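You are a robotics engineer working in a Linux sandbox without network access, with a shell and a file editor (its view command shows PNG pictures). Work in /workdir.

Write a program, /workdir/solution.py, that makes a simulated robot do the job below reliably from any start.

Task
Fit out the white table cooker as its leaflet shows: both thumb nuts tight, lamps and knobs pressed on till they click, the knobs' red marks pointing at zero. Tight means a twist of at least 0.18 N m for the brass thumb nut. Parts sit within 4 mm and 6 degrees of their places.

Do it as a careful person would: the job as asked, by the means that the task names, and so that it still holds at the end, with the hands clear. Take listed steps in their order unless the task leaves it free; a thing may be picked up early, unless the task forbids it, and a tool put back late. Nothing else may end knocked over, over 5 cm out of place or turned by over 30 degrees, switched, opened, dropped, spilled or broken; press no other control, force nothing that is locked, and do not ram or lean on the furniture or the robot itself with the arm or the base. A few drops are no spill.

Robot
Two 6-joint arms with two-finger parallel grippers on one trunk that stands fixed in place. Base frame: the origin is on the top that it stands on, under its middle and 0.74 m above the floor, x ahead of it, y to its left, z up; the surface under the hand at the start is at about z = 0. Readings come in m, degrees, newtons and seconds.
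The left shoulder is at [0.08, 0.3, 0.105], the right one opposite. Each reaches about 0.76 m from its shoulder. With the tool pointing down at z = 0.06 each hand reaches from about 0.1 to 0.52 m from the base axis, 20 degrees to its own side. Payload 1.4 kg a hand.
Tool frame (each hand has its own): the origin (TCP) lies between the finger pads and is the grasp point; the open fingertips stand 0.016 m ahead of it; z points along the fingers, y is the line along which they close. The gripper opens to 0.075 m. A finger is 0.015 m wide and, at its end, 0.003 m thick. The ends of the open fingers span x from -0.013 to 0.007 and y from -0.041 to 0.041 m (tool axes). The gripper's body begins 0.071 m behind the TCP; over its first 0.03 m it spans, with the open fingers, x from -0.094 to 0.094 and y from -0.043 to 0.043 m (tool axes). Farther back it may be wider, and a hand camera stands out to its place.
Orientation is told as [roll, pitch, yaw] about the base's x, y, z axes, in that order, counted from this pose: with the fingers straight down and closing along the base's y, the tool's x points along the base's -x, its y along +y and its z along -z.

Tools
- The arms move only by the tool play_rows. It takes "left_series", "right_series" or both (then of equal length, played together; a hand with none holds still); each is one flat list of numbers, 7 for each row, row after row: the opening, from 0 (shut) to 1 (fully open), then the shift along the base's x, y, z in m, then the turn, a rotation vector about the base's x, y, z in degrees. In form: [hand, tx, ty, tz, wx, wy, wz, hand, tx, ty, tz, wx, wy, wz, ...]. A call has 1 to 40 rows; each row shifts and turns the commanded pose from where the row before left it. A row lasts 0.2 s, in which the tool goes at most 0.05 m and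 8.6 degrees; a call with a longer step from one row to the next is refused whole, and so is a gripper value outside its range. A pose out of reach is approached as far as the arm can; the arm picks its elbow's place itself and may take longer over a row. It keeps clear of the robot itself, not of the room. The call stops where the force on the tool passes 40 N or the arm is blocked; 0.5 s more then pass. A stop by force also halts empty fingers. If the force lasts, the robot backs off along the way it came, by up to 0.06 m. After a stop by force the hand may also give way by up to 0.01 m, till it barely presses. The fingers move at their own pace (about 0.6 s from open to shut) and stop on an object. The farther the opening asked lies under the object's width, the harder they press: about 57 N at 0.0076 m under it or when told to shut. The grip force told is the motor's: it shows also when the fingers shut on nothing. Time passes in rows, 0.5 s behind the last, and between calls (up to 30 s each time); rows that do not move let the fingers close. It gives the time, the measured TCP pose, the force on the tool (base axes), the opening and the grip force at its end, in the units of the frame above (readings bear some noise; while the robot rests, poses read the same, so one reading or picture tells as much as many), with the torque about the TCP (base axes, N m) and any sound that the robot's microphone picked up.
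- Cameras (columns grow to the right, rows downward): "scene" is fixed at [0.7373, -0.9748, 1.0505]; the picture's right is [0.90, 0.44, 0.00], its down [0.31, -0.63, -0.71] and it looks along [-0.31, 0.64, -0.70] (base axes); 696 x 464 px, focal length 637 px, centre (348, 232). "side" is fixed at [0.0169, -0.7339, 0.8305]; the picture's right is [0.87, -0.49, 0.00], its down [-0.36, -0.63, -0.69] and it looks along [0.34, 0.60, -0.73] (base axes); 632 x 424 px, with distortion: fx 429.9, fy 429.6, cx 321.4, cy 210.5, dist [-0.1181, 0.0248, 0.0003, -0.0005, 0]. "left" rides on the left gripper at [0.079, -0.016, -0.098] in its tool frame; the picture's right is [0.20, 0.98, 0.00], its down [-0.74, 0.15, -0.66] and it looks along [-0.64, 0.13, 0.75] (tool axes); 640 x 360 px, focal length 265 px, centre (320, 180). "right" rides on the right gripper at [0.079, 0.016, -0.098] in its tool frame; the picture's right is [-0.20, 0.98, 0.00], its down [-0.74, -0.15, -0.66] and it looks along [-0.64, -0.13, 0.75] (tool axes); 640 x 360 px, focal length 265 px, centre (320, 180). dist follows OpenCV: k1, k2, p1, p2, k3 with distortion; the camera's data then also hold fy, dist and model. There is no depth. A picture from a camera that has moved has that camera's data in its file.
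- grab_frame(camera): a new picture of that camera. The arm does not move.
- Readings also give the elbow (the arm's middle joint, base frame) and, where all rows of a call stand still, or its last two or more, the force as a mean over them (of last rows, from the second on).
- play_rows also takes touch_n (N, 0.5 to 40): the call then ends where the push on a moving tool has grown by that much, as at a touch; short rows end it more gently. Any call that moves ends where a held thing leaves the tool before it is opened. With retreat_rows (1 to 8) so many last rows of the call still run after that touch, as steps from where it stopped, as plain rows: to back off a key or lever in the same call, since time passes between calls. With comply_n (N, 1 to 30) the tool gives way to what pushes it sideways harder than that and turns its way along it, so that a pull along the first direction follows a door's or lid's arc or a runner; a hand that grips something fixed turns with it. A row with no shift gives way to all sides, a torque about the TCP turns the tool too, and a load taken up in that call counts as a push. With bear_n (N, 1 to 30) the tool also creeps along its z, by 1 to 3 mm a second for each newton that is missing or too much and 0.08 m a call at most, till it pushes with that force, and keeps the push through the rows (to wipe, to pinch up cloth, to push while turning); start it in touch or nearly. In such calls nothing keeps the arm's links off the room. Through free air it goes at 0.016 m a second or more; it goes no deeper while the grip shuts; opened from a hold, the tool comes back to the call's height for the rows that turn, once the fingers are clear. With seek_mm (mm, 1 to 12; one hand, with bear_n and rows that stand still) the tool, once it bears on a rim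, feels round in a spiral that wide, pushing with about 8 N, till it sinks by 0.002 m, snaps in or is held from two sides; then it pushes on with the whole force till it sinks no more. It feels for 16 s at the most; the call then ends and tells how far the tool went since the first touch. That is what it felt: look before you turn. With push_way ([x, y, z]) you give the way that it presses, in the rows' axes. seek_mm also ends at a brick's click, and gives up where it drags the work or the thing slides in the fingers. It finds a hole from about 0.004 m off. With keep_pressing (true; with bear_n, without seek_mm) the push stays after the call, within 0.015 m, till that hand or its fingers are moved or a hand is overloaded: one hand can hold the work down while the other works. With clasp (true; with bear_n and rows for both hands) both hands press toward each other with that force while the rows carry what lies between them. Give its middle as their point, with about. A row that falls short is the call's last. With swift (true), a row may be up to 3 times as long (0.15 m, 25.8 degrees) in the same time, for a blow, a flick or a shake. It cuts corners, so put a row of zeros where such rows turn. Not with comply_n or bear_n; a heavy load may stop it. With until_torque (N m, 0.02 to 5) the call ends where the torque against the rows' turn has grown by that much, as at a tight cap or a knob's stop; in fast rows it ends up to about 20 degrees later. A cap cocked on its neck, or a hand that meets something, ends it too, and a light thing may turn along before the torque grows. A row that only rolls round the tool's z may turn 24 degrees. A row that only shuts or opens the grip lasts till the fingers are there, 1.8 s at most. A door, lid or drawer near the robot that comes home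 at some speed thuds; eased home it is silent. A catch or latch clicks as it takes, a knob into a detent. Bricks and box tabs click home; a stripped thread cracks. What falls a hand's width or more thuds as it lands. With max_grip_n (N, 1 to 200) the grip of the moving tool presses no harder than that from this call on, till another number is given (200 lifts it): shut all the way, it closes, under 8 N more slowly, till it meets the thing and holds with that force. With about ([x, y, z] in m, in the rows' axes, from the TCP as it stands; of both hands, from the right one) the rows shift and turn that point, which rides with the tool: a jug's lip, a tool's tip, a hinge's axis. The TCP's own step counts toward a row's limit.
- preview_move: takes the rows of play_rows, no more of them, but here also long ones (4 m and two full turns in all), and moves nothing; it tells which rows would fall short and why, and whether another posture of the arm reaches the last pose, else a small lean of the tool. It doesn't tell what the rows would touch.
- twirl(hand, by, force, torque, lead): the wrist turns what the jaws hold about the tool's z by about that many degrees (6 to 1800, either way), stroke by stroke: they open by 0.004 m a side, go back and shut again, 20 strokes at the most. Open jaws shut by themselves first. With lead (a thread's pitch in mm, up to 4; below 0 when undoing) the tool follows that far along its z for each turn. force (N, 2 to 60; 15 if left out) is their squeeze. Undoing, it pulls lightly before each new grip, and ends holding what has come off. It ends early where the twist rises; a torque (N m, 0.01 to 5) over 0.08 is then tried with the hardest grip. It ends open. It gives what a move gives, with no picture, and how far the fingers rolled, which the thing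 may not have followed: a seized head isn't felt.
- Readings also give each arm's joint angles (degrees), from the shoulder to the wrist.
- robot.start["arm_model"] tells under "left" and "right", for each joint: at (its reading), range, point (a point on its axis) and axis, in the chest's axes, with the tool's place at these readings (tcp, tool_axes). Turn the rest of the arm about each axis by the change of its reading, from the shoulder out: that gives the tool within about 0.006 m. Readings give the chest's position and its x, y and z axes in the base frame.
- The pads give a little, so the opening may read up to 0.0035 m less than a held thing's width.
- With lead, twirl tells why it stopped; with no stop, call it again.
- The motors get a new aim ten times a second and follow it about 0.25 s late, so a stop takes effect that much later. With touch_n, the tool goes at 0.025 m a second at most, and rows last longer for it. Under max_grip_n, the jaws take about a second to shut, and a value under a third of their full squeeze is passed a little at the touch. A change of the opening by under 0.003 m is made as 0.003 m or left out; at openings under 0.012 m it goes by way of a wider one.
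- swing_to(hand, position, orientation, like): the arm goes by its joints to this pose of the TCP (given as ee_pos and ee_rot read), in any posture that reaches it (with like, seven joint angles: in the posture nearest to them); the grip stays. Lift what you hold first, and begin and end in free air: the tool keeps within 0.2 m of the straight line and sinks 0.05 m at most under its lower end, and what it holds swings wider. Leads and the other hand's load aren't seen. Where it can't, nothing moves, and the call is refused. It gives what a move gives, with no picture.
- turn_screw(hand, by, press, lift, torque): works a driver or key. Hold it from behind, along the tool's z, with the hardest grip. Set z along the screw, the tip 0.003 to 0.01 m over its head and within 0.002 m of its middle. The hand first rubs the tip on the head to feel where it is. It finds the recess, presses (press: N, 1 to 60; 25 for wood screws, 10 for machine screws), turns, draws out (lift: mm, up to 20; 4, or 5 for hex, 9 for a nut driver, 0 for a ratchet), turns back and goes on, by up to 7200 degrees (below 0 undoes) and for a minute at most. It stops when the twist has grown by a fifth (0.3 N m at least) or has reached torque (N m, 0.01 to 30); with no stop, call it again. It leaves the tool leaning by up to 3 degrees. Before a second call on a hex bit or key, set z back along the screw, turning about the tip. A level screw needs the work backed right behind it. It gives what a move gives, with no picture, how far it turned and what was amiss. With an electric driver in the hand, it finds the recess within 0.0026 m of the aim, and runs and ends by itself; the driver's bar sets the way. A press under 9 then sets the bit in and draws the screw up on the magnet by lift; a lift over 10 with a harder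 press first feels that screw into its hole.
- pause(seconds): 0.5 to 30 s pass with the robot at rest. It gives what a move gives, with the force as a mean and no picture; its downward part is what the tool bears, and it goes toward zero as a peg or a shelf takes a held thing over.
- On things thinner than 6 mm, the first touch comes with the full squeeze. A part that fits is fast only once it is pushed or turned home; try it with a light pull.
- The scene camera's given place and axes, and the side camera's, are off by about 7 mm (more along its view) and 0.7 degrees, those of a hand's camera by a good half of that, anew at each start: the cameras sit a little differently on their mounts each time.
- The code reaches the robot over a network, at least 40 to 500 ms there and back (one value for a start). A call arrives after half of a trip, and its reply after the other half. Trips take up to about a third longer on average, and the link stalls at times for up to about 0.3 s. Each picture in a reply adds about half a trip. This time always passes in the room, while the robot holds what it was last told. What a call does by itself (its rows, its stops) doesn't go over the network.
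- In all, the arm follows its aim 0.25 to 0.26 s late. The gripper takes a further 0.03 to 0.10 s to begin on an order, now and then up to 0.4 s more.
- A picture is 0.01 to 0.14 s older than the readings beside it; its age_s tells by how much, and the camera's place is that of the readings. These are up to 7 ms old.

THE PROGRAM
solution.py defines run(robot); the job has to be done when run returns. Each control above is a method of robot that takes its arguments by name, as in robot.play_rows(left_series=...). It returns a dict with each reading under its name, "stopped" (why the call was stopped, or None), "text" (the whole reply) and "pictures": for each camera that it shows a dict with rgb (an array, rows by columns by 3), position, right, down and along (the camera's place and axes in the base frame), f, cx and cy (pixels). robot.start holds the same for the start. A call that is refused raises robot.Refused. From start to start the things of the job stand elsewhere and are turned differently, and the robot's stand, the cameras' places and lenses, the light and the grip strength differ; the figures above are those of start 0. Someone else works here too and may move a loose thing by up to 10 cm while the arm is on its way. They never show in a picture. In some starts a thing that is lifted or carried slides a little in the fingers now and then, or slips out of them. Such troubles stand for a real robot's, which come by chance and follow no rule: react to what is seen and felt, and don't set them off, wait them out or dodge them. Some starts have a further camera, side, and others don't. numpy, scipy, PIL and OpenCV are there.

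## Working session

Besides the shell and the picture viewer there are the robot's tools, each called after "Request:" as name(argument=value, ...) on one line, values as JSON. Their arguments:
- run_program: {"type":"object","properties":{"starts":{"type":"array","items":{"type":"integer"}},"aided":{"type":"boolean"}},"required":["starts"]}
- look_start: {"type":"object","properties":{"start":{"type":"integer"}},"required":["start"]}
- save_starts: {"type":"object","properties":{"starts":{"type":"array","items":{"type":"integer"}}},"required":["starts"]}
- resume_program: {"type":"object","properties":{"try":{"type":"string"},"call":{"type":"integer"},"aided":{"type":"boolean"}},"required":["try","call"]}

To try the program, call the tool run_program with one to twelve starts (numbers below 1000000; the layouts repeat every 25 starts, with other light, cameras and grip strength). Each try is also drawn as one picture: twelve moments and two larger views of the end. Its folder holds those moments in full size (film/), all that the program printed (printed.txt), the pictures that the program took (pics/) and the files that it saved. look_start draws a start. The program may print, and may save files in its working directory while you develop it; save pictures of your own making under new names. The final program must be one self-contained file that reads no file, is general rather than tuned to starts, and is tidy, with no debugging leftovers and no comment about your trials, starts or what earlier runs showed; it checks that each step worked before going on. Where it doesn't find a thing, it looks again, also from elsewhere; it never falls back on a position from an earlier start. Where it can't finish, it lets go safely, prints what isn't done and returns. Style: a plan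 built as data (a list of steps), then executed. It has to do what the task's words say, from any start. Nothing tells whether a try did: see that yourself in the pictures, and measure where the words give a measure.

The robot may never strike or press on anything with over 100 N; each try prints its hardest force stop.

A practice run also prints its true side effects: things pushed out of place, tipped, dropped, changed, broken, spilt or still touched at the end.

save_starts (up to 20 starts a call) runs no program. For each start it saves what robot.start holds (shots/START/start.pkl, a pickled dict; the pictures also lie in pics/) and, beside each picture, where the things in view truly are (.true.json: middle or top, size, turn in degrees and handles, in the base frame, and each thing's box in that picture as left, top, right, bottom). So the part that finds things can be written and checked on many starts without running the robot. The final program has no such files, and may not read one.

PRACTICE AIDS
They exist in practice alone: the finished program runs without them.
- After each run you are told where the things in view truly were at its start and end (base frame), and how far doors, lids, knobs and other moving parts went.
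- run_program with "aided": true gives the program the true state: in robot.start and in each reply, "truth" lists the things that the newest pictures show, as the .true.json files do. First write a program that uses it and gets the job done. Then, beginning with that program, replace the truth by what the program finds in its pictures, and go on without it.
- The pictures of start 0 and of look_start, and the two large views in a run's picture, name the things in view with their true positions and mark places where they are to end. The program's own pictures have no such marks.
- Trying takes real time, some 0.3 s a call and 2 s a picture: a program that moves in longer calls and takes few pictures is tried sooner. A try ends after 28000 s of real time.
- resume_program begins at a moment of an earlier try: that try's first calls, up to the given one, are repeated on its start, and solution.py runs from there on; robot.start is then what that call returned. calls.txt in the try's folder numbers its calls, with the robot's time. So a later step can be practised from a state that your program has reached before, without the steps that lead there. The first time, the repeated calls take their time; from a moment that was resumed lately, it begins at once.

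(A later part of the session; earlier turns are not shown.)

```bash
cd /workdir; cat src/d_models.py src/f_world.py
```

```text
# ------------------------------------------------------------------------------------------------
# The things, in millimetres
# ------------------------------------------------------------------------------------------------

# Cross-sections of a finger from the tip back: z, camera side, far side, thickness at each of the two.
FINGER = np.array([[14.2, 6.2, -5.3, 2.7, 2], [-8.5, 5.8, -23.6, 6.7, 4], [-25, 7, -34.2, 11.2, 6],
                   [-42.5, 6.4, -49.2, 20.4, 8], [-56, 9, -62, 23, 10], [-68, 15, -94, 24, 12]])


def gripper_solids(side, width):
    """The fingers and what the hand's own camera sees of the body, in the tool frame."""
    half = width / 2 / MM
    solids = [box((-60, 22), (-48, 48), (-92, -66), "finger", step=FAR)]
    for s in (1, -1):
        rings = [np.array([(back, s * half, z), (front, s * half, z), (front, s * (half + thick), z),
                           (back, s * (half + thin), z)]) * MM for z, front, back, thick, thin in FINGER]
        solids += [Solid(a, b, "finger") for a, b in zip(rings, rings[1:])]
        solids.append(box((-60, 17), sorted((s * (half - 40), s * (half + 31))), (-76, -62), "finger", step=FAR))
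    return solids


REGULATOR_AT, CAPACITOR_AT, TERMINAL_AT, ELEMENT_AT, STUD_AT = (106, 98), (66, 0), (-112, 0), (-14, 98), (106, 166)
LAMP_AT = 28
PEGS_AT = [(ELEMENT_AT[0] + 52 * math.cos(a * DEG), s * ELEMENT_AT[1] + 52 * math.sin(a * DEG))
           for s in (1, -1) for a in (120, 240, 0)]


def pan_solids():
    solids = [box((-142, 142), (-202, 202), (5, 8), "floor", step=FAR)]
    pockets = [(CAPACITOR_AT, 8.5, 14, 8.4), (TERMINAL_AT, 12, 22, 10.3)]
    for s in (1, -1):
        solids += [box(sorted((s * 143, s * 140)), (-203, 203), (5, 29), "wall", top="rim", step=5 * MM),
                   box((-143, 143), sorted((s * 203, s * 200)), (5, 29), "wall", top="rim", step=5 * MM),
                   drum(8, (8, 36.2), "steel", (STUD_AT[0], s * STUD_AT[1]), sides=6, top="shine"),
                   drum(2.5, (36.2, 53), "shine", (STUD_AT[0], s * STUD_AT[1]), sides=10)]
        solids += [drum(3, (8, 42), "steel", (-110.4, s * ELEMENT_AT[1] + y), sides=10, top="shine")
                   for y in (-23.5, 23.5)]
        for angle in (45, 135, 225, 315):
            place = shift(ELEMENT_AT[0] * MM, s * ELEMENT_AT[1] * MM) @ turn(EZ, angle * DEG)
            stem, flare = box((84, 85.5), (-6, 6), (8, 34), "steel"), box((87.7, 89), (-6, 6), (0, 39), "steel")
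            solids += [stem.at(place), Solid(stem.high, flare.high, "shine").at(place)]
        pockets.append(((REGULATOR_AT[0], s * REGULATOR_AT[1]), 18, 22, 10.4))
    for ((x, y), wide, long, mouth), s in itertools.product(pockets, (1, -1)):
        solids.append(box((x - wide - 2.6, x + wide + 2.6), sorted((y + s * long, y + s * (long + 2.6))), (8, 14),
                          "black", step=2.1 * MM))
        solids += [box(sorted((x + r * wide, x + r * (wide + 2.6))), sorted((y + s * mouth, y + s * (long + 2.6))),
                       (8, 14), "black", step=2.1 * MM) for r in (1, -1)]
    return solids + [drum(3.5, (8, 18.5), "steel", at, sides=10, top="shine") for at in PEGS_AT]


def board_solids(long, wide):
    return [box((-long, long), (-wide, wide), (0, 7.6), "edge", top="board", step=6 * MM)]


def rack_solids():
    """The board with the holder for the lamps and the pegs for the springs."""
    solids = board_solids(174.5, 99.5) + [box((71.4, 165.8), (55.1, 84.8), (7, 28), "edge", top="board", step=3 * MM)]
    for x in (94, 146):
        solids.append(drum(5.6, (11, 28.1), "bore", (x, 70), sides=10, hollow=True))
        solids += [drum(3.2, (7, 16), "edge", (x, y), top="board", sides=10) for y in (-70, -24, 22)]
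    return solids


def rest_solids():
    return board_solids(28, 197) + [box((-22, 22), (y - 9, y + 9), (7, 24), "edge") for y in (-130, 130)]


def bench_solids():
    """The bench top, with its origin on the front edge."""
    return [box((-1000, 0), (-1000, 1000), (-40, 0), "table", step=10 * MM)]


def stand_solids():
    """The robot's own pole, and the plates and feet of its arms."""
    solids = [drum(57, (0, 45), "liner", step=FAR), drum(40, (45, 400), "liner", step=FAR)]
    for y in (-300, 300):
        solids += [box((22, 98), (y - 100, y + 100), (0, 6), "panel", step=FAR),
                   drum(48, (6, 160), "finger", (60, y), step=FAR)]
    return solids


def regulator_solids():
    solids = [box((-16.8, 16.8), (-20.8, 20.8), (0, 17.2), "case"),
              box((-16.8, 16.8), (-20.8, 20.8), (17.2, 23), "mirror", top="plate"),
              box((7.4, 16.4), (-19.8, 19.8), (22, 23.1), "blue"), box((15, 16.9), (-16, 16), (5, 13.6), "blue"),
              drum(3, (23, 46.5), "mirror", sides=10, top="shine")]
    return solids + [box((-13.8, -12.8), (y - 3, y + 3), (23, 26), "brass") for y in (-13.8, 13.8)]


def terminal_solids():
    solids = [box((-10.8, 10.8), (-20.8, 20.8), (0, 18.6), "white")]
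    for y in (-13, 0, 13):
        solids += [drum(3.3, (18, 18.9), "brass", (0, y), sides=10),
                   drum(2.8, (-10.9, 10.9), "black", (-7.8, y), sides=10).at(turn(EY, 90 * DEG))]
    return solids


def element_solids():
    solids = hoop(68.6, 80.7, (8.7, 27.2), "liner", top="ring", step=4 * MM)
    solids += hoop(80.7, 82.6, (0, 19), "mirror", step=4 * MM)
    return solids + [drum(80, (0, 8.7), "coil", step=FAR), box((-105.2, -84.4), (-17.8, 17.8), (6, 24.4), "ceramic"),
                     box((-102.2, -87.4), (-14.8, 14.8), (24, 24.9), "lid"),
                     box((-69, 25), (-1.6, 1.6), (17, 20), "rim", step=4 * MM)]


def panel_solids():
    solids = [box((-28, 28), (-185, 185), (0, 3), "panel", step=4 * MM)]
    for s, paint in ((-1, "orange"), (1, "red")):
        solids += [drum(11.3, (2, 3.1), paint, (0, s * LAMP_AT)), drum(5.5, (2, 3.2), "bore", (0, s * LAMP_AT)),
                   drum(4.9, (2, 3.1), "bore", (0, s * REGULATOR_AT[1]), sides=12),
                   drum(3.5, (2, 3.1), "bore", (0, s * STUD_AT[1]), sides=10)]
    return solids


def nut_solids():
    return [drum(13.1, (5, 14), "brass", sides=20), drum(6.2, (0, 5), "brass"),
            drum(2.6, (-0.1, 14.1), "bore", sides=10)]


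def lamp_solids(paint):
    return [drum(3.3, (0, 4), "black", taper=-1.4, sides=12), drum(4.7, (4, 17), "black", sides=12),
            drum(7.6, (17, 19), "mirror"), drum(7.3, (19, 27.3), paint)]


def knob_solids():
    return [drum(16.8, (0, 16.8), "white", taper=0.4, sides=24), box((-15.2, -1.7), (-1.4, 1.4), (16, 17), "red"),
            box((-17, -14), (-1.4, 1.4), (5, 16), "red"), drum(3.2, (-0.1, 1), "bore", sides=10)]


class Kind:
    """A sort of thing: its shape, the turns that leave it the same, how it may lie and how it may be held.

    ups are its own directions that may point up at rest; rests those with which it may be put down.
    A pinch is a point (mm), the direction along
    which the fingers close on it, the width there, and how far past the point their tips may reach.
    alike are the moves that keep its outline; the paints in marks, seen against those in plain, tell them apart.
    """

    def __init__(self, name, solids, same=1, either_end=False, is_round=False, ups=(EZ,), pinches=(), mass=0.0,
                 alike=(), marks=(), plain=(), rests=None):
        self.name, self.shape, self.is_round, self.mass = name, Shape(solids), is_round, mass
        self.ups = [unit(up) for up in ups]
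        self.rests = [unit(up) for up in rests or ups]
        self.spins, self.squeeze = same > 2, 200 if mass else 30
        turns = [turn(EZ, 2 * math.pi * k / same) for k in range(same)]
        flip = frame(None, self.shape.middle) @ turn(EX, math.pi) @ frame(None, -self.shape.middle)
        self.same = np.array(turns + [flip @ T for T in turns] * either_end)
        self.skin = self.shape.skin(300 if self.shape.reach > 0.05 else 100)
        self.feet = self.shape.points[::len(self.shape.points) // 120 + 1]
        self.alike, self.height = np.array(alike), self.shape.corners[:, 2].max()
        if marks:
            dense = self.shape.skin(600)
            marked = np.isin(dense[2], [PAINT[name] for name in marks])
            self.marks, self.plain = [column[marked] for column in dense], np.array([PAINT[name] for name in plain])
        if not pinches:
            return
        grasps = []
        angles = np.arange(-15, 16, 7.5) if mass else np.arange(-180, 180, 7.5)
        for (point, closing, width, depths), sense, angle in itertools.product(pinches, (1, -1), angles * DEG):
            across = sense * unit(closing)
            along = rot(across * angle) @ -EZ
            grasps += [(frame(np.c_[np.cross(across, along), across, along],
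                              np.array(point) * MM + along * (depth * MM - FINGERTIP)), width * MM, depth * MM)
                       for depth in depths]
        self.grasps, self.widths, self.depths = map(np.array, zip(*grasps))

    def resting(self, up, yaw=0.0, spin=0.0):
        """Its frames, for arrays of angles, with the middle above the origin and the lowest corner at height 0."""
        tipped = swing(up, EZ)
        T = np.zeros(np.shape(yaw) + (4, 4))
        T[..., :3, :3] = about_axis(2, yaw) @ tipped @ about_axis(2, spin + 0 * yaw)
        T[..., :2, 3] = -(T[..., :3, :3] @ self.shape.middle)[..., :2]
        T[..., 2, 3], T[..., 3, 3] = -(self.shape.corners @ tipped[2]).min(), 1
        return T


def all_round(radius, height, width, depths, count):
    """Pinches at equal angles about a thing's axis."""
    return [((radius * math.cos(a), radius * math.sin(a), height), (math.cos(a), math.sin(a), 0), width, depths)
            for a in np.arange(count) * (2 if radius else 1) * math.pi / count]


def turns_about(axis, count, height=0.0):
    """Turns at equal angles about an axis through a point of a thing's own z axis."""
    return [shift(z=height * MM) @ turn(axis, 2 * math.pi * k / count) @ shift(z=-height * MM) for k in range(count)]


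FINGERTIP = 15 * MM
PAN, BOARD, RACK = Kind("pan", pan_solids()), Kind("board", board_solids(173, 105)), Kind("rack", rack_solids())
REST, STAND, BENCH = Kind("rest", rest_solids()), Kind("stand", stand_solids()), Kind("bench", bench_solids())
SPRING = Kind("support spring", [drum(7.2, (0, 19.8), "spring")], 24, True, True, (EZ, EX),
              [((0, 0, z), EY, 15, (3, 7)) for z in (10, 14)])
CAPACITOR = Kind("capacitor", [box((-7.4, 7.4), (-12.9, 12.9), (0, 22), "yellow")], 2, True, False, (EZ, EX, EY),
                 [((0, 0, z), way, width, (3, 7)) for z in (11, 15) for way, width in ((EX, 15), (EY, 26))])
TERMINAL = Kind("terminal block", terminal_solids(), 2, ups=(EZ, EX, EY, -EZ),
                pinches=[((0, 0, z), way, width, (3, 7)) for z in (10, 14) for way, width in ((EX, 22), (EY, 42))],
                alike=turns_about(EY, 4, 9.3), marks=("brass", "black"), plain=("white",))
REGULATOR = Kind("energy regulator", regulator_solids(), ups=(EZ, EX, -EX, EY, -EY),
                 pinches=[((0, 0, z), way, width, (3, 7)) for z in (12, 16) for way, width in ((EX, 34), (EY, 42))],
                 alike=turns_about(EZ, 2), marks=("blue",), plain=("case", "plate", "mirror"))
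ELEMENT = Kind("element", element_solids(), is_round=True, pinches=all_round(75.5, 19, 14, (3.5,), 24), mass=0.3,
               alike=turns_about(EZ, 120), marks=("lid",), plain=("table", "board", "ring", "coil", "panel"))
PANEL = Kind("control panel", panel_solids(), mass=0.17,
             pinches=[((0, y, 1.5), EX, 56, (6, 9)) for y in (-50, -25, 0, 25, 50)], marks=("orange", "red"), plain=("panel",),
             alike=[shift(y=y * MM) @ T for y in range(-150, 151, 3) for T in turns_about(EZ, 2)])
NUT = Kind("thumb nut", nut_solids(), 24, False, True, (EZ, -EZ, EX, (5, 0, 7)), [((0, 0, 9.5), EY, 26, (3, 6))],
           rests=(EZ, EX))
LAMPS = {paint: Kind(paint + " lamp", lamp_solids(paint), 24, False, True, (EZ, -EZ, (5, 0, 1)),
                     [((0, 0, 23), EY, 15, (3, 5)), ((0, 0, 9), EY, 10, (3,))], rests=((5, 0, 1),))
         for paint in ("orange", "red")}
KNOB = Kind("knob", knob_solids(), 1, False, True, (EZ, -EZ, EX), all_round(0, 9.5, 34, (3, 7), 12),
            alike=[A @ B for A in turns_about(EX, 2, 8.4) for B in turns_about(EZ, 90)], marks=("red", "bore"), plain=("white",))


# ------------------------------------------------------------------------------------------------
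# What is known of the bench
# ------------------------------------------------------------------------------------------------

class Thing:
    def __init__(self, kind, pose):
        self.kind, self.pose = kind, pose
        self.slot, self.sure, self.failed_grasps = None, False, []

    @property
    def middle(self):
        return apply(self.pose, self.kind.shape.middle)

    def cast(self, eye, rays):
        return self.kind.shape.cast(apply(inv(self.pose), eye), rays @ self.pose[:3, :3])[:2]

    def met_by(self, eye, rays):
        """Indices of the rays that come near it."""
        to = self.middle - eye
        inside = to @ to - self.kind.shape.reach ** 2
        return np.arange(len(rays)) if inside < 0 else np.flatnonzero(rays @ to > math.sqrt(inside))


def cast_at(things, eye, rays):
    """Distance and paint of what each ray meets among these things."""
    depth, paint = np.full(len(rays), FAR), np.full(len(rays), PAINT["room"])
    for thing in things:
        k = thing.met_by(eye, rays)
        if len(k):
            distance, colour = thing.cast(eye, rays[k])
            nearer = distance < depth[k]
            depth[k[nearer]], paint[k[nearer]] = distance[nearer], colour[nearer]
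    return depth, paint


def among(things):
    """The surroundings, as Fit takes them."""
    return lambda view, rays: cast_at(things, view.eye, rays)


class Terrain:
    """Heights of things on a grid of millimetres, plain and with margins."""

    CORNER, CELLS = np.array([-0.1, -0.72]), np.array([760, 1440])

    def __init__(self, things):
        self.top = np.full(self.CELLS, -0.3, np.float32)
        solids = [(apply(thing.pose, np.vstack([s.low, s.high])), min if s.hollow else max)
                  for thing in things for s in thing.kind.shape.solids]
        for corners, level in sorted(solids, key=lambda solid: solid[0][:, 2].max()):
            outline = cv2.convexHull(np.round((corners[:, 1::-1] - self.CORNER[::-1]) / MM * 8).astype(np.int32))
            cv2.fillConvexPoly(self.top, outline, float(level(corners[:, 2])), cv2.LINE_8, 3)
        self.near = cv2.dilate(self.top, np.ones((3, 3), np.uint8))
        self.wide = cv2.dilate(self.near, disc(4))
        self.cruise = np.maximum(self.wide, 40 * MM)
        self.under = cv2.erode(self.top, np.ones((9, 9), np.uint8))
        self.firm = np.maximum(cv2.dilate(self.under, np.ones((9, 9), np.uint8)), 0)

    def cell(self, X):
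        at = np.nan_to_num((X[..., :2] - self.CORNER) / MM + 0.5).astype(int).clip(0, self.CELLS - 1)
        return at[..., 0], at[..., 1]

    def height(self, X):
        return self.top[self.cell(X)]

    def ground(self, X):
        """Height of what would bear a thing there: pegs and thin walls do not count."""
        return self.firm[self.cell(X)]

    def float_of(self, kind, poses):
        """How far a thing would drop from each of these poses."""
        X = kind.feet @ np.swapaxes(poses[:, :3, :3], 1, 2) + poses[:, None, :3, 3]
        return (X[..., 2] - self.ground(X)).min(1)


def grid(centre, half, step, z=0.0):
    """Points over a rectangle, as an array of rows and columns."""
    axes = [np.linspace(c - h, c + h, int(2 * h / step) + 1) for c, h in zip(centre, half)]
    return np.stack(np.meshgrid(*axes, [z], indexing="ij"), -1)[:, :, 0]


def disc(radius):
    return cv2.getStructuringElement(cv2.MORPH_ELLIPSE, (2 * radius + 1,) * 2)


class Scene:
    """A view, and what the known things would show in it."""

    STEP = 3

    def __init__(self, view, things):
        self.view = view
        tone = ((tones(view.image * view.arm.white) - TONE_LOW) / TONE_STEP).astype(int).clip(0, TONE_COUNT - 1)
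        self.tone = np.ravel_multi_index(np.moveaxis(tone, -1, 0), TONE_COUNT).astype(np.int32)
        columns, rows = (np.arange(self.STEP // 2, n + self.STEP // 2, self.STEP) for n in view.size)
        self.rays = view.rays(np.stack(np.meshgrid(columns, rows), -1).astype(float)).reshape(-1, 3)
        self.grid = len(rows), len(columns)
        self.depth, self.paint = cast_at(things, view.eye, self.rays)

    def add(self, thing):
        depth, paint = cast_at([thing], self.view.eye, self.rays)
        nearer = depth < self.depth + 2 * MM
        self.depth[nearer], self.paint[nearer] = depth[nearer], paint[nearer]

    def look_up(self, X):
        """For points: whether they would show, the tone seen there and its likelihood without them."""
        view = self.view
        uv = np.round(view.project(X)).astype(int)
        u, v = uv[..., 0].clip(0, view.size[0] - 1), uv[..., 1].clip(0, view.size[1] - 1)
        cell = v // self.STEP * self.grid[1] + u // self.STEP
        sight = X - view.eye
        shown = (u == uv[..., 0]) & (v == uv[..., 1]) & ~view.blocked[v, u]
        shown &= np.einsum("...c,...c", sight, sight) < (self.depth[cell] + 4 * MM) ** 2
        tone = self.tone[v, u]
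        return shown, tone, LIKELY[self.paint[cell], tone]


def evidence(kind, poses, scenes, marks=False):
    """For an array of poses: how much better the thing, or its marks, explain the pictures; and its area in them."""
    points, normals, paints, areas = kind.marks if marks else kind.skin
    R = np.swapaxes(poses[:, :3, :3], 1, 2)
    X, N = points @ R + poses[:, None, :3, 3], normals @ R
    gain, area = np.zeros(len(poses)), np.zeros(len(poses))
    for scene in scenes:
        shown, tone, without = scene.look_up(X)
        if marks:
            without = LIKELY[kind.plain[:, None, None], tone].max(0) - 2
        facing = np.einsum("pnc,pc->pn", N, unit(scene.view.eye - X.mean(1))).clip(0) * areas * shown
        gain += np.sum(facing * (LIKELY[paints, tone] - without).clip(-6, 6), 1)
        area += facing.sum(1)
    return gain, area


def best_views(views, point, count, reach=0.0):
    """The views that show a point most closely."""
    shown = [v for v in views if (point - v.eye) @ v.frame[:3, 2] > 0.03 and norm(point - v.eye) < 0.4
             and (v.shows(v.project(point), 8) or reach > 0.05 and v.inside(v.project(point), -100))]
    return sorted(shown, key=lambda v: norm(point - v.eye))[:count]


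def guess_pose(kind, up, centre, radius, scenes, terrain, rng, yaw=math.pi, lift=0.0, uneven=False):
    """The likeliest resting pose near a place, on the terrain or at a given height, by ever closer random tries."""
    count = int(np.clip((1 if kind.spins and abs(up[2]) > 0.99 else 3) * 250 * radius / kind.shape.reach, 150, 1500))
    rolls = kind.is_round and not kind.spins and abs(up[2]) < 0.9
    limits = np.array([radius, radius, yaw, math.pi * rolls, 0, 0, 0])
    tries = np.r_[centre[:2], np.zeros(5)] + rng.uniform(-1, 1, (count, 7)) * limits
    spread = limits * [0.25, 0.25, 0.1, 0.1, 0, 0, 0]
    if uneven and lift:
        spread[4:] = 2 * DEG, 2 * DEG, 6 * MM
    elif uneven:
        spread[4:6] = 8 * DEG
        tries[:, 4:6] = rng.normal(0, 14 * DEG, (count, 2))
    for round_ in range(7 if uneven else 4):
        poses = kind.resting(up, tries[:, 2], tries[:, 3])
        middle = poses[:, :3, :3] @ kind.shape.middle + poses[:, :3, 3]
        poses[:, :3, :3] = about_axis(0, tries[:, 4]) @ about_axis(1, tries[:, 5]) @ poses[:, :3, :3]
        middle += np.c_[tries[:, :2], tries[:, 6] + (lift or terrain.ground(tries))]
        poses[:, :3, 3] = middle - poses[:, :3, :3] @ kind.shape.middle
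        if uneven and not lift:
            poses[:, 2, 3] -= terrain.float_of(kind, poses) + 0.5 * MM
        gain = evidence(kind, poses, scenes)[0]
        order = np.argsort(-gain)[:max(12 >> round_, 3)]
        kept = tries[order]
        noise = rng.normal(size=(70, 7)) * spread * (0.75 if uneven else 0.5) ** round_
        tries = np.vstack([kept, np.resize(kept, (70, 7)) + noise])
    return gain[order[0]], poses[order[0]]


def firm_in(anchor, T, shift_sd, turn_sd):
    """Information matrix that holds T within these deviations, as measured at and along another frame."""
    lever = np.eye(6)
    lever[:3, 3:] = np.cross(np.eye(3), anchor[:3, 3] - T[:3, 3]).T
    lever = np.kron(np.eye(2), anchor[:3, :3].T) @ lever
    return lever.T @ stiffness(shift_sd, turn_sd) @ lever


def firm_at(kind, T, shift_sd, turn_sd):
    return firm_in(shift(*apply(T, kind.shape.middle)), T, shift_sd, turn_sd)


def laid_down(kind, T, terrain):
    """The resting pose next to T, how far T is turned and lifted from it, and whether the ground there is even."""
    up = T[2, :3]
    ups = [S[:3, :3] @ u for S in kind.same for u in kind.ups]
    if kind.is_round:
        ups = [np.r_[unit(up[:2] + 1e-9) * norm(u[:2]), u[2]] for u in ups]
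    rest = max(ups, key=lambda u: u @ up)
    middle = apply(T, kind.shape.middle)
    R = swing(T[:3, :3] @ rest, EZ) @ T[:3, :3]
    level = frame(R, middle - R @ kind.shape.middle)
    corners = apply(level, kind.shape.corners)
    drop = corners[:, 2].min() - terrain.ground(middle)
    return shift(z=-drop) @ level, angle_between(rest, up), drop, np.ptp(terrain.near[terrain.cell(corners)].clip(0)) < MM


def pin_down(kind, T, scenes, things, terrain):
    """Fits a thing's edges freely, and again at rest if it turns out to be so. Also tells how plausible that is."""
    around, views = among(things), [scene.view for scene in scenes]
    firmness = firm_at(kind, T, [4 * MM, 4 * MM, 2.5 * MM], [6 * DEG, 6 * DEG, 10 * DEG])
    fit = Fit(kind.shape, T, views, firmness, (8, 5, 3) if kind.shape.reach > 0.05 else (4, 3, 2), around)
    if len(kind.alike):
        poses = fit.pose @ kind.alike
        T = poses[evidence(kind, poses, scenes, marks=True)[0].argmax()]
        firmness = firm_at(kind, T, [4 * MM, 4 * MM, 2.5 * MM], [6 * DEG, 6 * DEG, 10 * DEG])
        fit = Fit(kind.shape, T, views, firmness, (5, 3, 2) if kind.shape.reach > 0.05 else (3, 2, 2), around)
    level, tilt, drop, even = laid_down(kind, fit.pose, terrain)
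    if kind is not PANEL and (even or tilt < 14 * DEG) and abs(drop) < 4 * MM:
        firmness = firm_at(kind, level, [3 * MM, 3 * MM, 0.15 * MM], [0.1 * DEG, 0.1 * DEG, 8 * DEG])
        at_rest = Fit(kind.shape, level, views, firmness, (3, 2), around)
        if at_rest.support > fit.support - (0.2 if even else 0.1):
            return at_rest, 1.0
    corners = apply(fit.pose, kind.shape.corners)
    sunk = (terrain.under[terrain.cell(corners)] - corners[:, 2]).max()
    afloat = (corners[:, 2] - terrain.wide[terrain.cell(corners)]).min() * (kind is not PANEL)
    return fit, (0.8 if even else 0.95) / (1 + (max(sunk - MM, afloat - MM, 0) / (4 * MM)) ** 2)


def borne_out(kind, fit, scenes):
    """How much a fitted thing explains of the pictures; 0 if they do not bear it out."""
    gain, area = (value[0] for value in evidence(kind, fit.pose[None], scenes))
    if TRACE > 1: print("   try", kind.name, (apply(fit.pose, kind.shape.middle) / MM).round(), fit.pose[2, :3].round(2), "gain %.0f mean %.2f support %.2f count %.0f" % (gain * 1e6, gain / (area + 1e-9), fit.support, fit.count))
    return gain * (0.6 + fit.support) if fit.support > 0.35 and gain > 0.8 * area and fit.count > 20 else 0.0


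def marks_belie(kind, T, scene):
    """Whether a thing's marks plainly show that it is turned otherwise than its outline lets it seem."""
    if not len(kind.alike):
        return False
    gain, area = evidence(kind, T @ np.vstack([np.eye(4)[None], kind.alike]), [scene], marks=True)
    if TRACE: trace("marks", kind.name, "own %.0f/%.0f best %.0f/%.0f" % (gain[0] * 1e6, area[0] * 1e6, gain.max() * 1e6, area[gain.argmax()] * 1e6))
    return gain.max() > 3 * area[gain.argmax()] and gain[0] < min(0, gain.max() - (8 * MM) ** 2)


def track(kind, T, firmness, scene, things):
    """Follows a thing in one picture from where it is believed to be; None if it is not there."""
    rng = np.random.default_rng(0)
    root = np.linalg.cholesky(np.linalg.inv(firmness))
    tries = rng.normal(0, 1.5, (300, 6))
    for round_ in range(4):
        steps = tries @ root.T
        poses = np.tile(T, (len(tries), 1, 1))
        poses[:, :3, :3] = Rotation.from_rotvec(steps[:, 3:]).as_matrix() @ T[:3, :3]
        poses[:, :3, 3] += steps[:, :3]
        order = np.argsort(np.sum(tries ** 2, 1) / 2 - evidence(kind, poses, [scene])[0] / (4 * MM) ** 2)[:6]
        tries = np.vstack([tries[order], np.resize(tries[order], (90, 6)) + rng.normal(0, 0.6 ** (round_ + 1), (90, 6))])
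    reaches = (8, 5, 3, 2) if kind.shape.reach > 0.05 else (4, 3, 2)
    fits = [Fit(kind.shape, start, [scene.view], firmness, reaches, among(things), T) for start in (T, poses[order[0]])]
    fit = max(fits, key=lambda fit: fit.support)
    gain, area = (value[0] for value in evidence(kind, fit.pose[None], [scene]))
    if TRACE: trace("track", kind.name, "sup %.2f/%.2f n %.0f mean %.1f" % (fits[0].support, fits[1].support, fit.count, gain / (area + 1e-9)), "moved", mmdeg(gap(fit.pose, T)), show(scene.view, [Thing(kind, fit.pose)]))
    return fit if fit.support > 0.25 and gain > 0.2 * area else None


def identify(kinds, spot, scenes, things, terrain, rng, believed=None):
    """The thing of one of these kinds that the pictures show at a spot, or None."""
    guesses = []
    for kind in kinds:
        near = [scenes[view] for view in best_views(scenes, spot, 4, kind.shape.reach)]
        reach = kind.shape.reach
        step = reach < 0.05 and np.ptp(terrain.ground(grid(spot[:2], (reach, reach), reach / 4))) > 3 * MM
        for up, uneven in itertools.product(kind.ups, {False, step}):
            lift = 24 * MM * (kind is PANEL)
            guesses.append((*guess_pose(kind, up, spot, 0.75 * reach, near, terrain, rng, math.pi, lift, uneven), kind))
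    guesses.sort(key=lambda guess: -guess[0])
    if believed is not None:
        guesses.insert(0, (max(guesses[0][0], 1e-9), believed, kinds[0]))
    best, best_merit = None, 0.0
    for gain, T, kind in guesses[:6]:
        if gain <= 0 or gain < 0.6 * guesses[0][0]:
            break
        count = 8 if kind.shape.reach > 0.05 else 5
        close = [scenes[view] for view in best_views(scenes, apply(T, kind.shape.middle), count, kind.shape.reach)]
        fit, plausible = pin_down(kind, T, close, things, terrain)
        merit = plausible * borne_out(kind, fit, [scenes[view] for view in best_views(scenes, spot, 4, kind.shape.reach)])
        if merit > best_merit:
            best, best_merit = Thing(kind, fit.pose), merit
            best.support = fit.support
            if TRACE: best.mean = np.divide(*evidence(kind, fit.pose[None], close))[0]
    return best


def strangeness(paints, spots, scenes):
    """For each paint and spot: how much better that paint there explains the pictures than the known things do."""
    total, count = np.zeros((len(paints),) + spots.shape[:-1]), np.zeros(spots.shape[:-1])
    for scene in scenes:
        shown, tone, without = scene.look_up(spots)
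        distance = np.sum((spots[shown] - scene.view.eye) ** 2, -1)
        total[:, shown] += 0.05 / distance * (LIKELY[paints[:, None], tone[shown]] - without[shown]).clip(-4, 4)
        count[shown] += 0.05 / distance
    return total / (count + 0.7)


def search(wanted, views, things, centre, half):
    """Finds things of the wanted kinds where the pictures show something that is not yet explained."""
    rng = np.random.default_rng(len(views))
    terrain = Terrain(things)
    scenes = {view: Scene(view, things) for view in views}
    wanted, things, found = list(wanted), list(things), []
    floor = grid(centre, half, 3 * MM)
    on_bench = (np.abs(ndimage.maximum_filter(terrain.height(floor), 3)) < 0.08) & (floor[..., 0] > 0.115)
    floor[..., 2] = terrain.ground(floor)
    spots = np.stack([floor + [0, 0, 7 * MM], floor + [0, 0, 21 * MM]])
    for big in (True, False):
        tried, misses, by_paint = ~on_bench, 0, None
        while misses < (4 if big else 12):
            kinds = [kind for kind in dict.fromkeys(wanted) if (kind.shape.reach > 0.05) == big]
            if not kinds:
                break
            if by_paint is None:
                paints = np.unique(np.concatenate([kind.skin[2] for kind in kinds]))
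                by_paint = strangeness(paints, spots, scenes.values())
            strange = by_paint.max(0)
            strength = ndimage.uniform_filter(strange, (1, 15, 15) if big else (1, 3, 3))
            wide, close = (ndimage.uniform_filter(strange.clip(0), (1, n, n), mode="nearest") for n in (31, 19))
            sprawl = (1.6 * wide - 0.6 * close) * (not big)
            peak = np.unravel_index(np.argmax((strength - 2 * sprawl) * ~tried), strength.shape)
            if strength[peak] < 0.5 or tried[peak[1:]]:
                break
            window = ndimage.uniform_filter(by_paint[:, peak[0]], (1, 3, 3))[(slice(None), *peak[1:])]
            likely = [kind for kind in kinds if window[np.isin(paints, kind.skin[2])].max() > 0.4 * strength[peak]]
            thing = identify(likely, spots[peak], scenes, things, terrain, rng)
            distance = np.linalg.norm(floor - floor[peak[1:]], axis=-1)
            tried |= distance < (40 if big else 9) * MM
            if TRACE > 1: print("peak", (spots[peak] / MM).round(), round(strength[peak], 1), thing and thing.kind.name)
            if thing:
                wanted.remove(thing.kind)
                things.append(thing)
                found.append(thing)
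                by_paint = None
                for scene in scenes.values():
                    scene.add(thing)
            else:
                misses += 1
                tried |= distance < 12 * MM * sprawl[peak]
    return found
```

```bash
cd /workdir; cat src/e_vision.py; cat dev/drive.py dev/lib.py dev/t.sh dev/x1.py dev/m.py
```

```text
# ------------------------------------------------------------------------------------------------
# Pictures, and fitting shapes to their edges
# ------------------------------------------------------------------------------------------------

def contrast_table():
    """For each pair of paints: the colour direction that tells them apart, the step along it, its certainty."""
    spread = [np.outer(c, c) * shade ** 2 + np.eye(3) * ((tint * c.mean()) ** 2 + 16)
              for c, shade, tint in zip(COLOUR, SHADE, 0.075 + 0.3 * WARMTH)]
    count = len(COLOUR)
    direction, step, sure = np.zeros((count, count, 3)), np.zeros((count, count)), np.zeros((count, count))
    for a, b in itertools.product(range(count), repeat=2):
        change = COLOUR[b] - COLOUR[a]
        best = np.linalg.solve(spread[a] + spread[b], change)
        sure[a, b] = math.sqrt(best @ change)
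        direction[a, b] = unit(best if sure[a, b] > 1 else np.ones(3))
        step[a, b] = direction[a, b] @ change if sure[a, b] > 1 else 45
    return direction, step, sure


def tones(rgb):
    """Log brightness, warmth and greenness of colours."""
    r, g, b = np.moveaxis(np.log(rgb + np.float32(12)), -1, 0)
    return np.stack([(r + g + b) / 3, r - b, g - (r + b) / 2], -1)


TONE_LOW, TONE_STEP, TONE_COUNT = np.array([2.5, -1.4, -0.7]), np.array([0.1, 0.025, 0.0125]), np.array([32, 144, 112])


def likelihood_table():
    """Log likelihood of each tone under each paint, with long tails and a floor."""
    grid = TONE_LOW + (np.indices(TONE_COUNT).reshape(3, -1).T + 0.5) * TONE_STEP
    table = []
    for usual, spread, warming in zip(tones(COLOUR), np.c_[SHADE, WARMTH, GREENNESS], WARMING):
        off = grid - usual
        off[:, 2] -= off[:, 1] * usual[2] * usual[1] / (usual[1] ** 2 + 0.1)
        off[:, 1] -= warming * off[:, 0]
        density = (1 + np.sum((off / spread) ** 2, 1) / 8) ** -5.5 / spread.prod()
        table.append(np.log(density + 0.6).astype(np.float32))
    table[PAINT["room"]] = np.max([table[PAINT[name]] for name in ("room", "table", "board", "edge")], 0)
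    return np.array(table)


DIRECTION, STEP, SURE = contrast_table()
LIKELY = likelihood_table()
CREASED = [PAINT[name] for name in ("white", "yellow", "ceramic", "brass")]
MIRRORS = [PAINT[name] for name in ("steel", "shine", "wall", "mirror")]


def camera_frame(picture):
    axes = Rotation.from_matrix(np.c_[picture["right"], picture["down"], picture["along"]])
    return frame(axes.as_matrix(), picture["position"])


class View:
    """A hand camera's picture with the posture in which it was taken."""

    def __init__(self, arm, picture, way, width):
        self.arm, self.way, self.width = arm, way.copy(), width
        self.q = arm.solve(camera_frame(picture) @ inv(arm.mount_drawn))
        self.image = cv2.GaussianBlur(np.ascontiguousarray(picture["rgb"], np.uint8), (0, 0), 0.6)
        self.size = np.array(self.image.shape[1::-1])
        self.focal, self.centre = picture["f"], np.array([picture["cx"], picture["cy"]]) - 0.5
        self.refresh()

    def refresh(self):
        """Takes over the arm's present calibration and masks the gripper."""
        self.tool = self.arm.tool(self.q, self.way)
        self.frame = self.tool @ self.arm.mount
        self.eye = self.frame[:3, 3]
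        mask = np.zeros(self.image.shape[:2], np.uint8)
        for solid in gripper_solids(self.arm.side, self.width):
            corners = self.project(apply(self.tool, np.vstack([solid.low, solid.high])))
            cv2.fillConvexPoly(mask, cv2.convexHull(np.round(corners).clip(-3000, 3000).astype(np.int32)), 1)
        self.gripper = mask > 0
        self.blocked = cv2.dilate(mask, np.ones((7, 7), np.uint8)) > 0

    def project(self, X):
        local = (X - self.eye) @ self.frame[:3, :3]
        return local[..., :2] / np.maximum(local[..., 2:], 0.005) * self.focal + self.centre

    def rays(self, uv):
        return unit(np.concatenate([(uv - self.centre) / self.focal, uv[..., :1] * 0 + 1], -1) @ self.frame[:3, :3].T)

    def inside(self, uv, border=3):
        return np.all((uv >= border) & (uv < self.size - 1 - border), -1)

    def shows(self, uv, border=3):
        """Which places lie in the picture and clear of the gripper."""
        at = np.round(uv).clip(0, self.size - 1).astype(int)
        return self.inside(uv, border) & ~self.blocked[at[..., 1], at[..., 0]]

    def colours(self, uv):
        flat = uv.reshape(-1, 2).astype(np.float32)
        padded = np.resize(flat, (len(flat) // 1024 + 1, 1024, 2))
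        found = cv2.remap(self.image, padded, None, cv2.INTER_LINEAR, borderMode=cv2.BORDER_REPLICATE)
        return found.reshape(-1, 3)[:len(flat)].reshape(uv.shape[:-1] + (3,)) * self.arm.white


def bare_table(view, rays):
    """Stands in for the surroundings where nothing is known of them."""
    return np.full(len(rays), FAR), np.full(len(rays), PAINT["table"])


class Edges:
    """The edge samples of a shape in one view, each matched with the picture's nearest fitting edge."""

    def __init__(self, view, shape, T, around=bare_table, masked=True):
        self.view = view
        uv = view.project(apply(T, shape.points))
        k, cross, inner, outer = shape.outline(apply(inv(T), view.eye), view.shows(uv) if masked else view.inside(uv))
        X = apply(T, shape.points[k])
        cross = cross @ T[:3, :3].T
        distance = np.linalg.norm(X - view.eye, axis=1)
        depth, paint = around(view, unit(X - view.eye + cross * 0.7 * MM))
        outer = np.where(outer < 0, paint, outer)
        weight = np.where(inner == outer, 0.4 * np.isin(inner, CREASED), np.where(SURE[inner, outer] > 1, 1.0, 0.2))
        weight[np.isin(inner, MIRRORS)] *= 0.3
        use = (depth > distance - 2.5 * MM) & (weight > 0)
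        self.index, self.inner, self.outer, self.trust = k[use], inner[use], outer[use], weight[use]
        self.points, self.tangents, self.cross = shape.points[self.index], shape.tangents[self.index], cross[use]

    def match(self, T, reach):
        """Searches up to reach pixels across each sample."""
        view, X = self.view, apply(T, self.points)
        uv = view.project(X)
        along = unit(view.project(X + self.tangents @ T[:3, :3].T * 1e-4) - uv)
        normal = along[:, ::-1] * [-1, 1]
        normal *= np.sign(np.sum(normal * (view.project(X + self.cross * 1e-4) - uv), 1))[:, None]
        offsets = np.arange(-reach - 1, reach + 1.01, 0.5)
        line = uv[:, None] + offsets[:, None] * normal[:, None]
        profile = view.colours(line + np.array([-1.0, 0, 1])[:, None, None, None] * along[:, None]).mean(0)
        profile = np.einsum("nsc,nc->ns", profile, DIRECTION[self.inner, self.outer])
        slope = profile[:, 2:] - profile[:, :-2]
        slope = np.where(SURE[self.inner, self.outer][:, None] > 1, slope, np.abs(slope))
        enough = np.clip(0.13 * STEP[self.inner, self.outer], 4, 20)[:, None]
        before, here, after = slope[:, :-2], slope[:, 1:-1], slope[:, 2:]
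        offsets = offsets[2:-2]
        merit = np.where((here >= before) & (here > after), np.minimum(here, enough + 0.3 * here), 0)
        j = (merit * np.exp(-0.5 * (offsets / reach) ** 2)).argmax(1)
        i = np.arange(len(j))
        a, b, c = before[i, j], here[i, j], after[i, j]
        offset = offsets[j] + (0.25 * (a - c) / np.minimum(a - 2 * b + c, -1e-6)).clip(-0.5, 0.5)
        self.normal, self.target = normal, uv + offset[:, None] * normal
        self.weight = self.trust * np.clip(merit[i, j] / enough[:, 0], 0, 1) ** 2

    def misfit(self, T):
        """Pixels between samples and their matches, and their change with a step of the pose."""
        view, X = self.view, apply(T, self.points)
        uv = view.project(X)
        depth = (X - view.eye) @ view.frame[:3, 2]
        pull = np.c_[self.normal * view.focal, -np.sum(self.normal * (uv - view.centre), 1)]
        pull = pull @ view.frame[:3, :3].T / depth[:, None]
        return np.sum((uv - self.target) * self.normal, 1), np.c_[pull, np.cross(X - T[:3, 3], pull)]


class Fit:
    """A shape's pose fitted to views; support is the share of its edges that the pictures bear out."""

    def __init__(self, shape, T, views, firmness, reaches, around=bare_table, prior=None, masked=True):
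        prior = T if prior is None else prior
        drawn_at = None
        for reach in reaches:
            if drawn_at is None or np.any(np.abs(gap(T, drawn_at)) > np.repeat([1.5 * MM, 3 * DEG], 3)):
                self.edges = [Edges(view, shape, T, around, masked) for view in views]
                self.edges, drawn_at = [e for e in self.edges if len(e.points) > 3], T
            for e in self.edges:
                e.match(T, reach)
            for _ in range(3):
                H, g = np.zeros((6, 6)), np.zeros(6)
                for e in self.edges:
                    misfit, slopes = e.misfit(T)
                    weight = e.weight / (1 + (misfit / max(reach / 3, 0.8)) ** 2) ** 2 / max(1, reach / 3) ** 2
                    H += slopes.T @ (slopes * weight[:, None])
                    g += slopes.T @ (weight * misfit)
                T = moved(T, -np.linalg.solve(H + firmness, g + firmness @ gap(T, prior)))
        self.pose, self.information = T, H
        self.count = sum(e.trust.sum() for e in self.edges)
        borne = sum(np.sum(e.weight * np.exp(-0.5 * e.misfit(T)[0] ** 2)) for e in self.edges)
        self.support = borne / (self.count + 1e-9)


def sighting(view, shape, T, doubt, reaches, guess=np.zeros(6), **options):
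    """Where the camera truly was, told by a shape at the known pose T: frame, information and the fit."""
    lever = np.eye(6)
    lever[:3, 3:] = np.cross(np.eye(3), T[:3, 3] - view.eye).T
    back = np.linalg.inv(lever)
    fit = Fit(shape, moved(T, -lever @ guess), [view], back.T @ np.linalg.inv(doubt) @ back, reaches, prior=T, **options)
    return T @ inv(fit.pose) @ view.frame, lever.T @ fit.information @ lever / 0.8 ** 2, fit
# development driver: runs the job with tracing and checkpoints. cfg in dev/cfg.json:
# {"resume": "runs/x/ck_N.pkl", "steps": {start: [plan indices]}, "until": n, "cap": sim seconds}
from lib import *
import lib,traceback
from rec import Log
class Cap(BaseException): pass
def run(robot):
    cfg=json.load(open('/workdir/dev/cfg.json'));lib.TRACE=True;robot=Log(robot);DEV.robot=robot;DEV.out=open('trace.txt','w');t0=time.time()
    now=lambda: max(h.reply['t'] for h in job.hands)
    def checkpoint(job,step,n):
        i=PLAN.index(step)
        if n==1: pickle.dump((job,robot.n),open('ck_%02d.pkl'%i,'wb'))
        trace('=====',i,describe(step),'try',n,'t %.0f real %.0f'%(now(),time.time()-t0))
        if now()>cfg.get('cap',1e9) or os.path.exists('/workdir/dev/STOP'): raise Cap
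    Job.checkpoint=checkpoint
    start=os.getcwd().split('start')[-1]
    plan=[PLAN[i] for i in cfg.get('steps',{}).get(start,range(cfg.get('until',len(PLAN))))]
    try:
        if cfg.get('resume'):
            job,robot.n=pickle.load(open('/workdir/'+cfg['resume'],'rb'))
            for h in job.hands: h.robot=robot
        else:
            job=Job(robot);job.survey()
            pickle.dump(([(th.kind.name,th.pose) for th in job.things if th.kind not in PARTS+[REST]],job.views,[]),open('survey.pkl','wb'));del job.views
        try: job.execute(plan)
        except Cap: print('CAPPED')
        pickle.dump((job,robot.n),open('ck_end.pkl','wb'))
        if cfg.get('extra'): exec(open('/workdir/'+cfg['extra']).read(),{**lib.__dict__,'job':job,'robot':robot})
        job.leave()
        print('open',[PLAN.index(s) for s in job.open_steps(plan)])
    except Exception: traceback.print_exc(file=sys.stdout)
    trace('===== end')
    print('calls',robot.n,'sim %.0f real %.0f cpu %.0f'%(now(),time.time()-t0,time.process_time()))
# loads the src modules into one namespace
import traceback,sys,glob,pickle,json,time,os; sys.path.insert(0,'/workdir/dev')
from mont import mont
for _f in sorted(glob.glob('/workdir/src/[a-z]_*.py')): exec(compile(open(_f).read(),_f,'exec'))
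np.set_printoptions(precision=3,suppress=True,linewidth=170)
def bgr(i): return np.ascontiguousarray(i[...,::-1])
KINDS={k.name:k for k in [PAN,BOARD,RACK,REST,STAND,BENCH,*PARTS]}
def _kind(n): return KINDS[n]
SLOTS={s[1].name:s[1] for s in PLAN}
def _step(n): return SLOTS[n]
Kind.__reduce__=lambda s:(_kind,(s.name,))
Slot.__reduce__=lambda s:(_step,(s.name,))
Hand.__getstate__=lambda s:{k:v for k,v in s.__dict__.items() if k not in('robot',)}
DEV=type('D',(),dict(out=None,n=0,robot=None))
def mmdeg(s): return '['+' '.join('%.1f'%v for v in np.asarray(s)[:3]/MM)+' | '+' '.join('%.1f'%v for v in np.asarray(s)[3:]/DEG)+']'
def trace(*a):
    print('%4d'%(DEV.robot.n if DEV.robot else 0),*a,file=DEV.out or sys.stdout,flush=True)
def draw(view,things,s=1,col=(0,255,0)):
    im=bgr((view.image*view.arm.white).clip(0,255).astype(np.uint8))
    if s!=1: im=cv2.resize(im,None,fx=s,fy=s,interpolation=cv2.INTER_CUBIC)
    for th in things:
        sh,T=th.kind.shape,th.pose
        k=sh.outline(apply(inv(T),view.eye))[0];X=apply(T,sh.points[k]);X=X[(X-view.eye)@view.frame[:3,2]>.02]
        for u in (view.project(X)+.5)*s-.5:
            if 0<=u[0]<im.shape[1]-1 and 0<=u[1]<im.shape[0]-1: im[int(u[1]+.5),int(u[0]+.5)]=col
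    return im
def crop(w,things,X,half=.03,size=300):
    u=w.project(np.array(X));s=size/2/(half/max((X-w.eye)@w.frame[:3,2],.02)*w.focal)
    im=cv2.warpAffine(bgr((w.image*w.arm.white).clip(0,255).astype(np.uint8)),np.array([[s,0,size/2-u[0]*s],[0,s,size/2-u[1]*s]]),(size,size),flags=cv2.INTER_CUBIC)
    for th in things:
        sh,T=th.kind.shape,th.pose
        for p in (w.project(apply(T,sh.points[sh.outline(apply(inv(T),w.eye))[0]]))-u)*s+size/2:
            if 0<=p[0]<size-1 and 0<=p[1]<size-1: im[int(p[1]+.5),int(p[0]+.5)]=(0,255,0)
    return im
def show(view,things,close=True):
    if not DEV.out: return ''
    DEV.n+=1;os.makedirs('dbg',exist_ok=True)
    im=crop(view,things,things[0].middle,things[0].kind.shape.reach+.014,280) if close and things[0].kind.shape.reach<.05 else draw(view,things)
    cv2.putText(im,str(DEV.n),(3,14),0,.5,(0,255,255),1);cv2.imwrite('dbg/%d.jpg'%DEV.n,im,[cv2.IMWRITE_JPEG_QUALITY,92]);return '#%d'%DEV.n
# t.sh run-glob from-step [lines] [extra exclusion]: filtered trace
f=$(ls -d /workdir/runs/$1 | tail -1)/trace.txt
awk -v s="===== $2 " 'index($0,s){p=1} p' $f | grep -v "${4:-pan sup\|in hand}" | head -${3:-40} | cut -c1-${W:-210}
slot=LAMP_SLOTS[0];thing=job.part_in(slot)
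def truth(h,tag):
    r=robot.grab_frame(camera=h.name);v=View(h.arm,r['pictures'][h.name],h.way,h.width)
    trace(tag,[(t['name'][:12],t.get('middle'),{k:x for k,x in t.items() if k not in('name','middle','box','size')}) for t in r.get('truth',[]) if 'lamp' in t['name'] or 'panel' in t['name']],show(v,[thing]))
hand=job.hands[0];T=Terrain(job.others(thing));tip=FINGERTIP*EZ
truth(hand,'before')
tools=fingers_down(apply(thing.pose,slot.kind.height*EZ))
k=np.argmax(rate(hand,shift(z=-8*MM)@tools,.015,T)-0.4*np.nan_to_num(hand.arm.posture(tools)[:,1]))
hand.opening=0;hand.travel(shift(z=20*MM)@tools[k],Terrain(job.things),10*MM)
tool=job.sight_pan(hand.view())@tools[k]
hand.move(shift(z=-2*MM)@tool,free=False);hand.push(-8*EZ,tip);truth(hand,'8N')
hand.push(-14*EZ,tip)
for F in (3,6):
  for a in range(0,360,60):
    hand.push(np.array([F*math.cos(a*DEG),F*math.sin(a*DEG),-14]),tip,2);trace('side',F,a,mmdeg(gap(hand.tool,tool)),hand.snaps)
truth(hand,'after')
hand.push(-EZ,tip);hand.lift(HOVER);truth(hand,'lifted')
hand.set_opening(.024);tool=shift(z=-7*MM)@tool;hand.move(tool);hand.set_opening(0,max_grip_n=200);trace('width',hand.width)
for rep in range(2):
 for F,a in [(0,0)]+[(2.5,a) for a in range(0,360,60)]:
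    hand.move(shift(z=9*MM)@tool,free=False);z0=hand.tool[2,3]
    if hand.tool[2,3]-tool[2,3]<5*MM: hand.lift(.025);hand.move(shift(z=9*MM)@tool,free=False)
    side=np.array([F*math.cos(a*DEG),F*math.sin(a*DEG),0]);s=hand.snaps
    hand.move(tool,free=False,bear=0)
    out=[]
    for P in (3,6,10,15):
        if hand.snaps>s: break
        hand.push(side-P*EZ,tip*.6,2);out.append('%d:%s'%(P,(gap(hand.tool,tool)[:3]/MM).round(1)))
    trace('trial',F,a,'SNAP' if hand.snaps>s else 'no',*out)
    if a in (0,180): truth(hand,'t')
    hand.push(-EZ,tip)
job.let_go(hand,.015)
# montage of debug crops: run-dir cols scale numbers...
import sys; sys.path.insert(0,'/workdir/dev')
from mont import mont
import glob
d=glob.glob('/workdir/runs/'+sys.argv[1])[0];N=[]
for a in sys.argv[4:]:
    N+=list(range(int(a.split('-')[0]),int(a.split('-')[-1])+1))
mont([f'{d}/dbg/{n}.jpg' for n in N],int(sys.argv[2]),'/workdir/v/a.png',float(sys.argv[3]))
```

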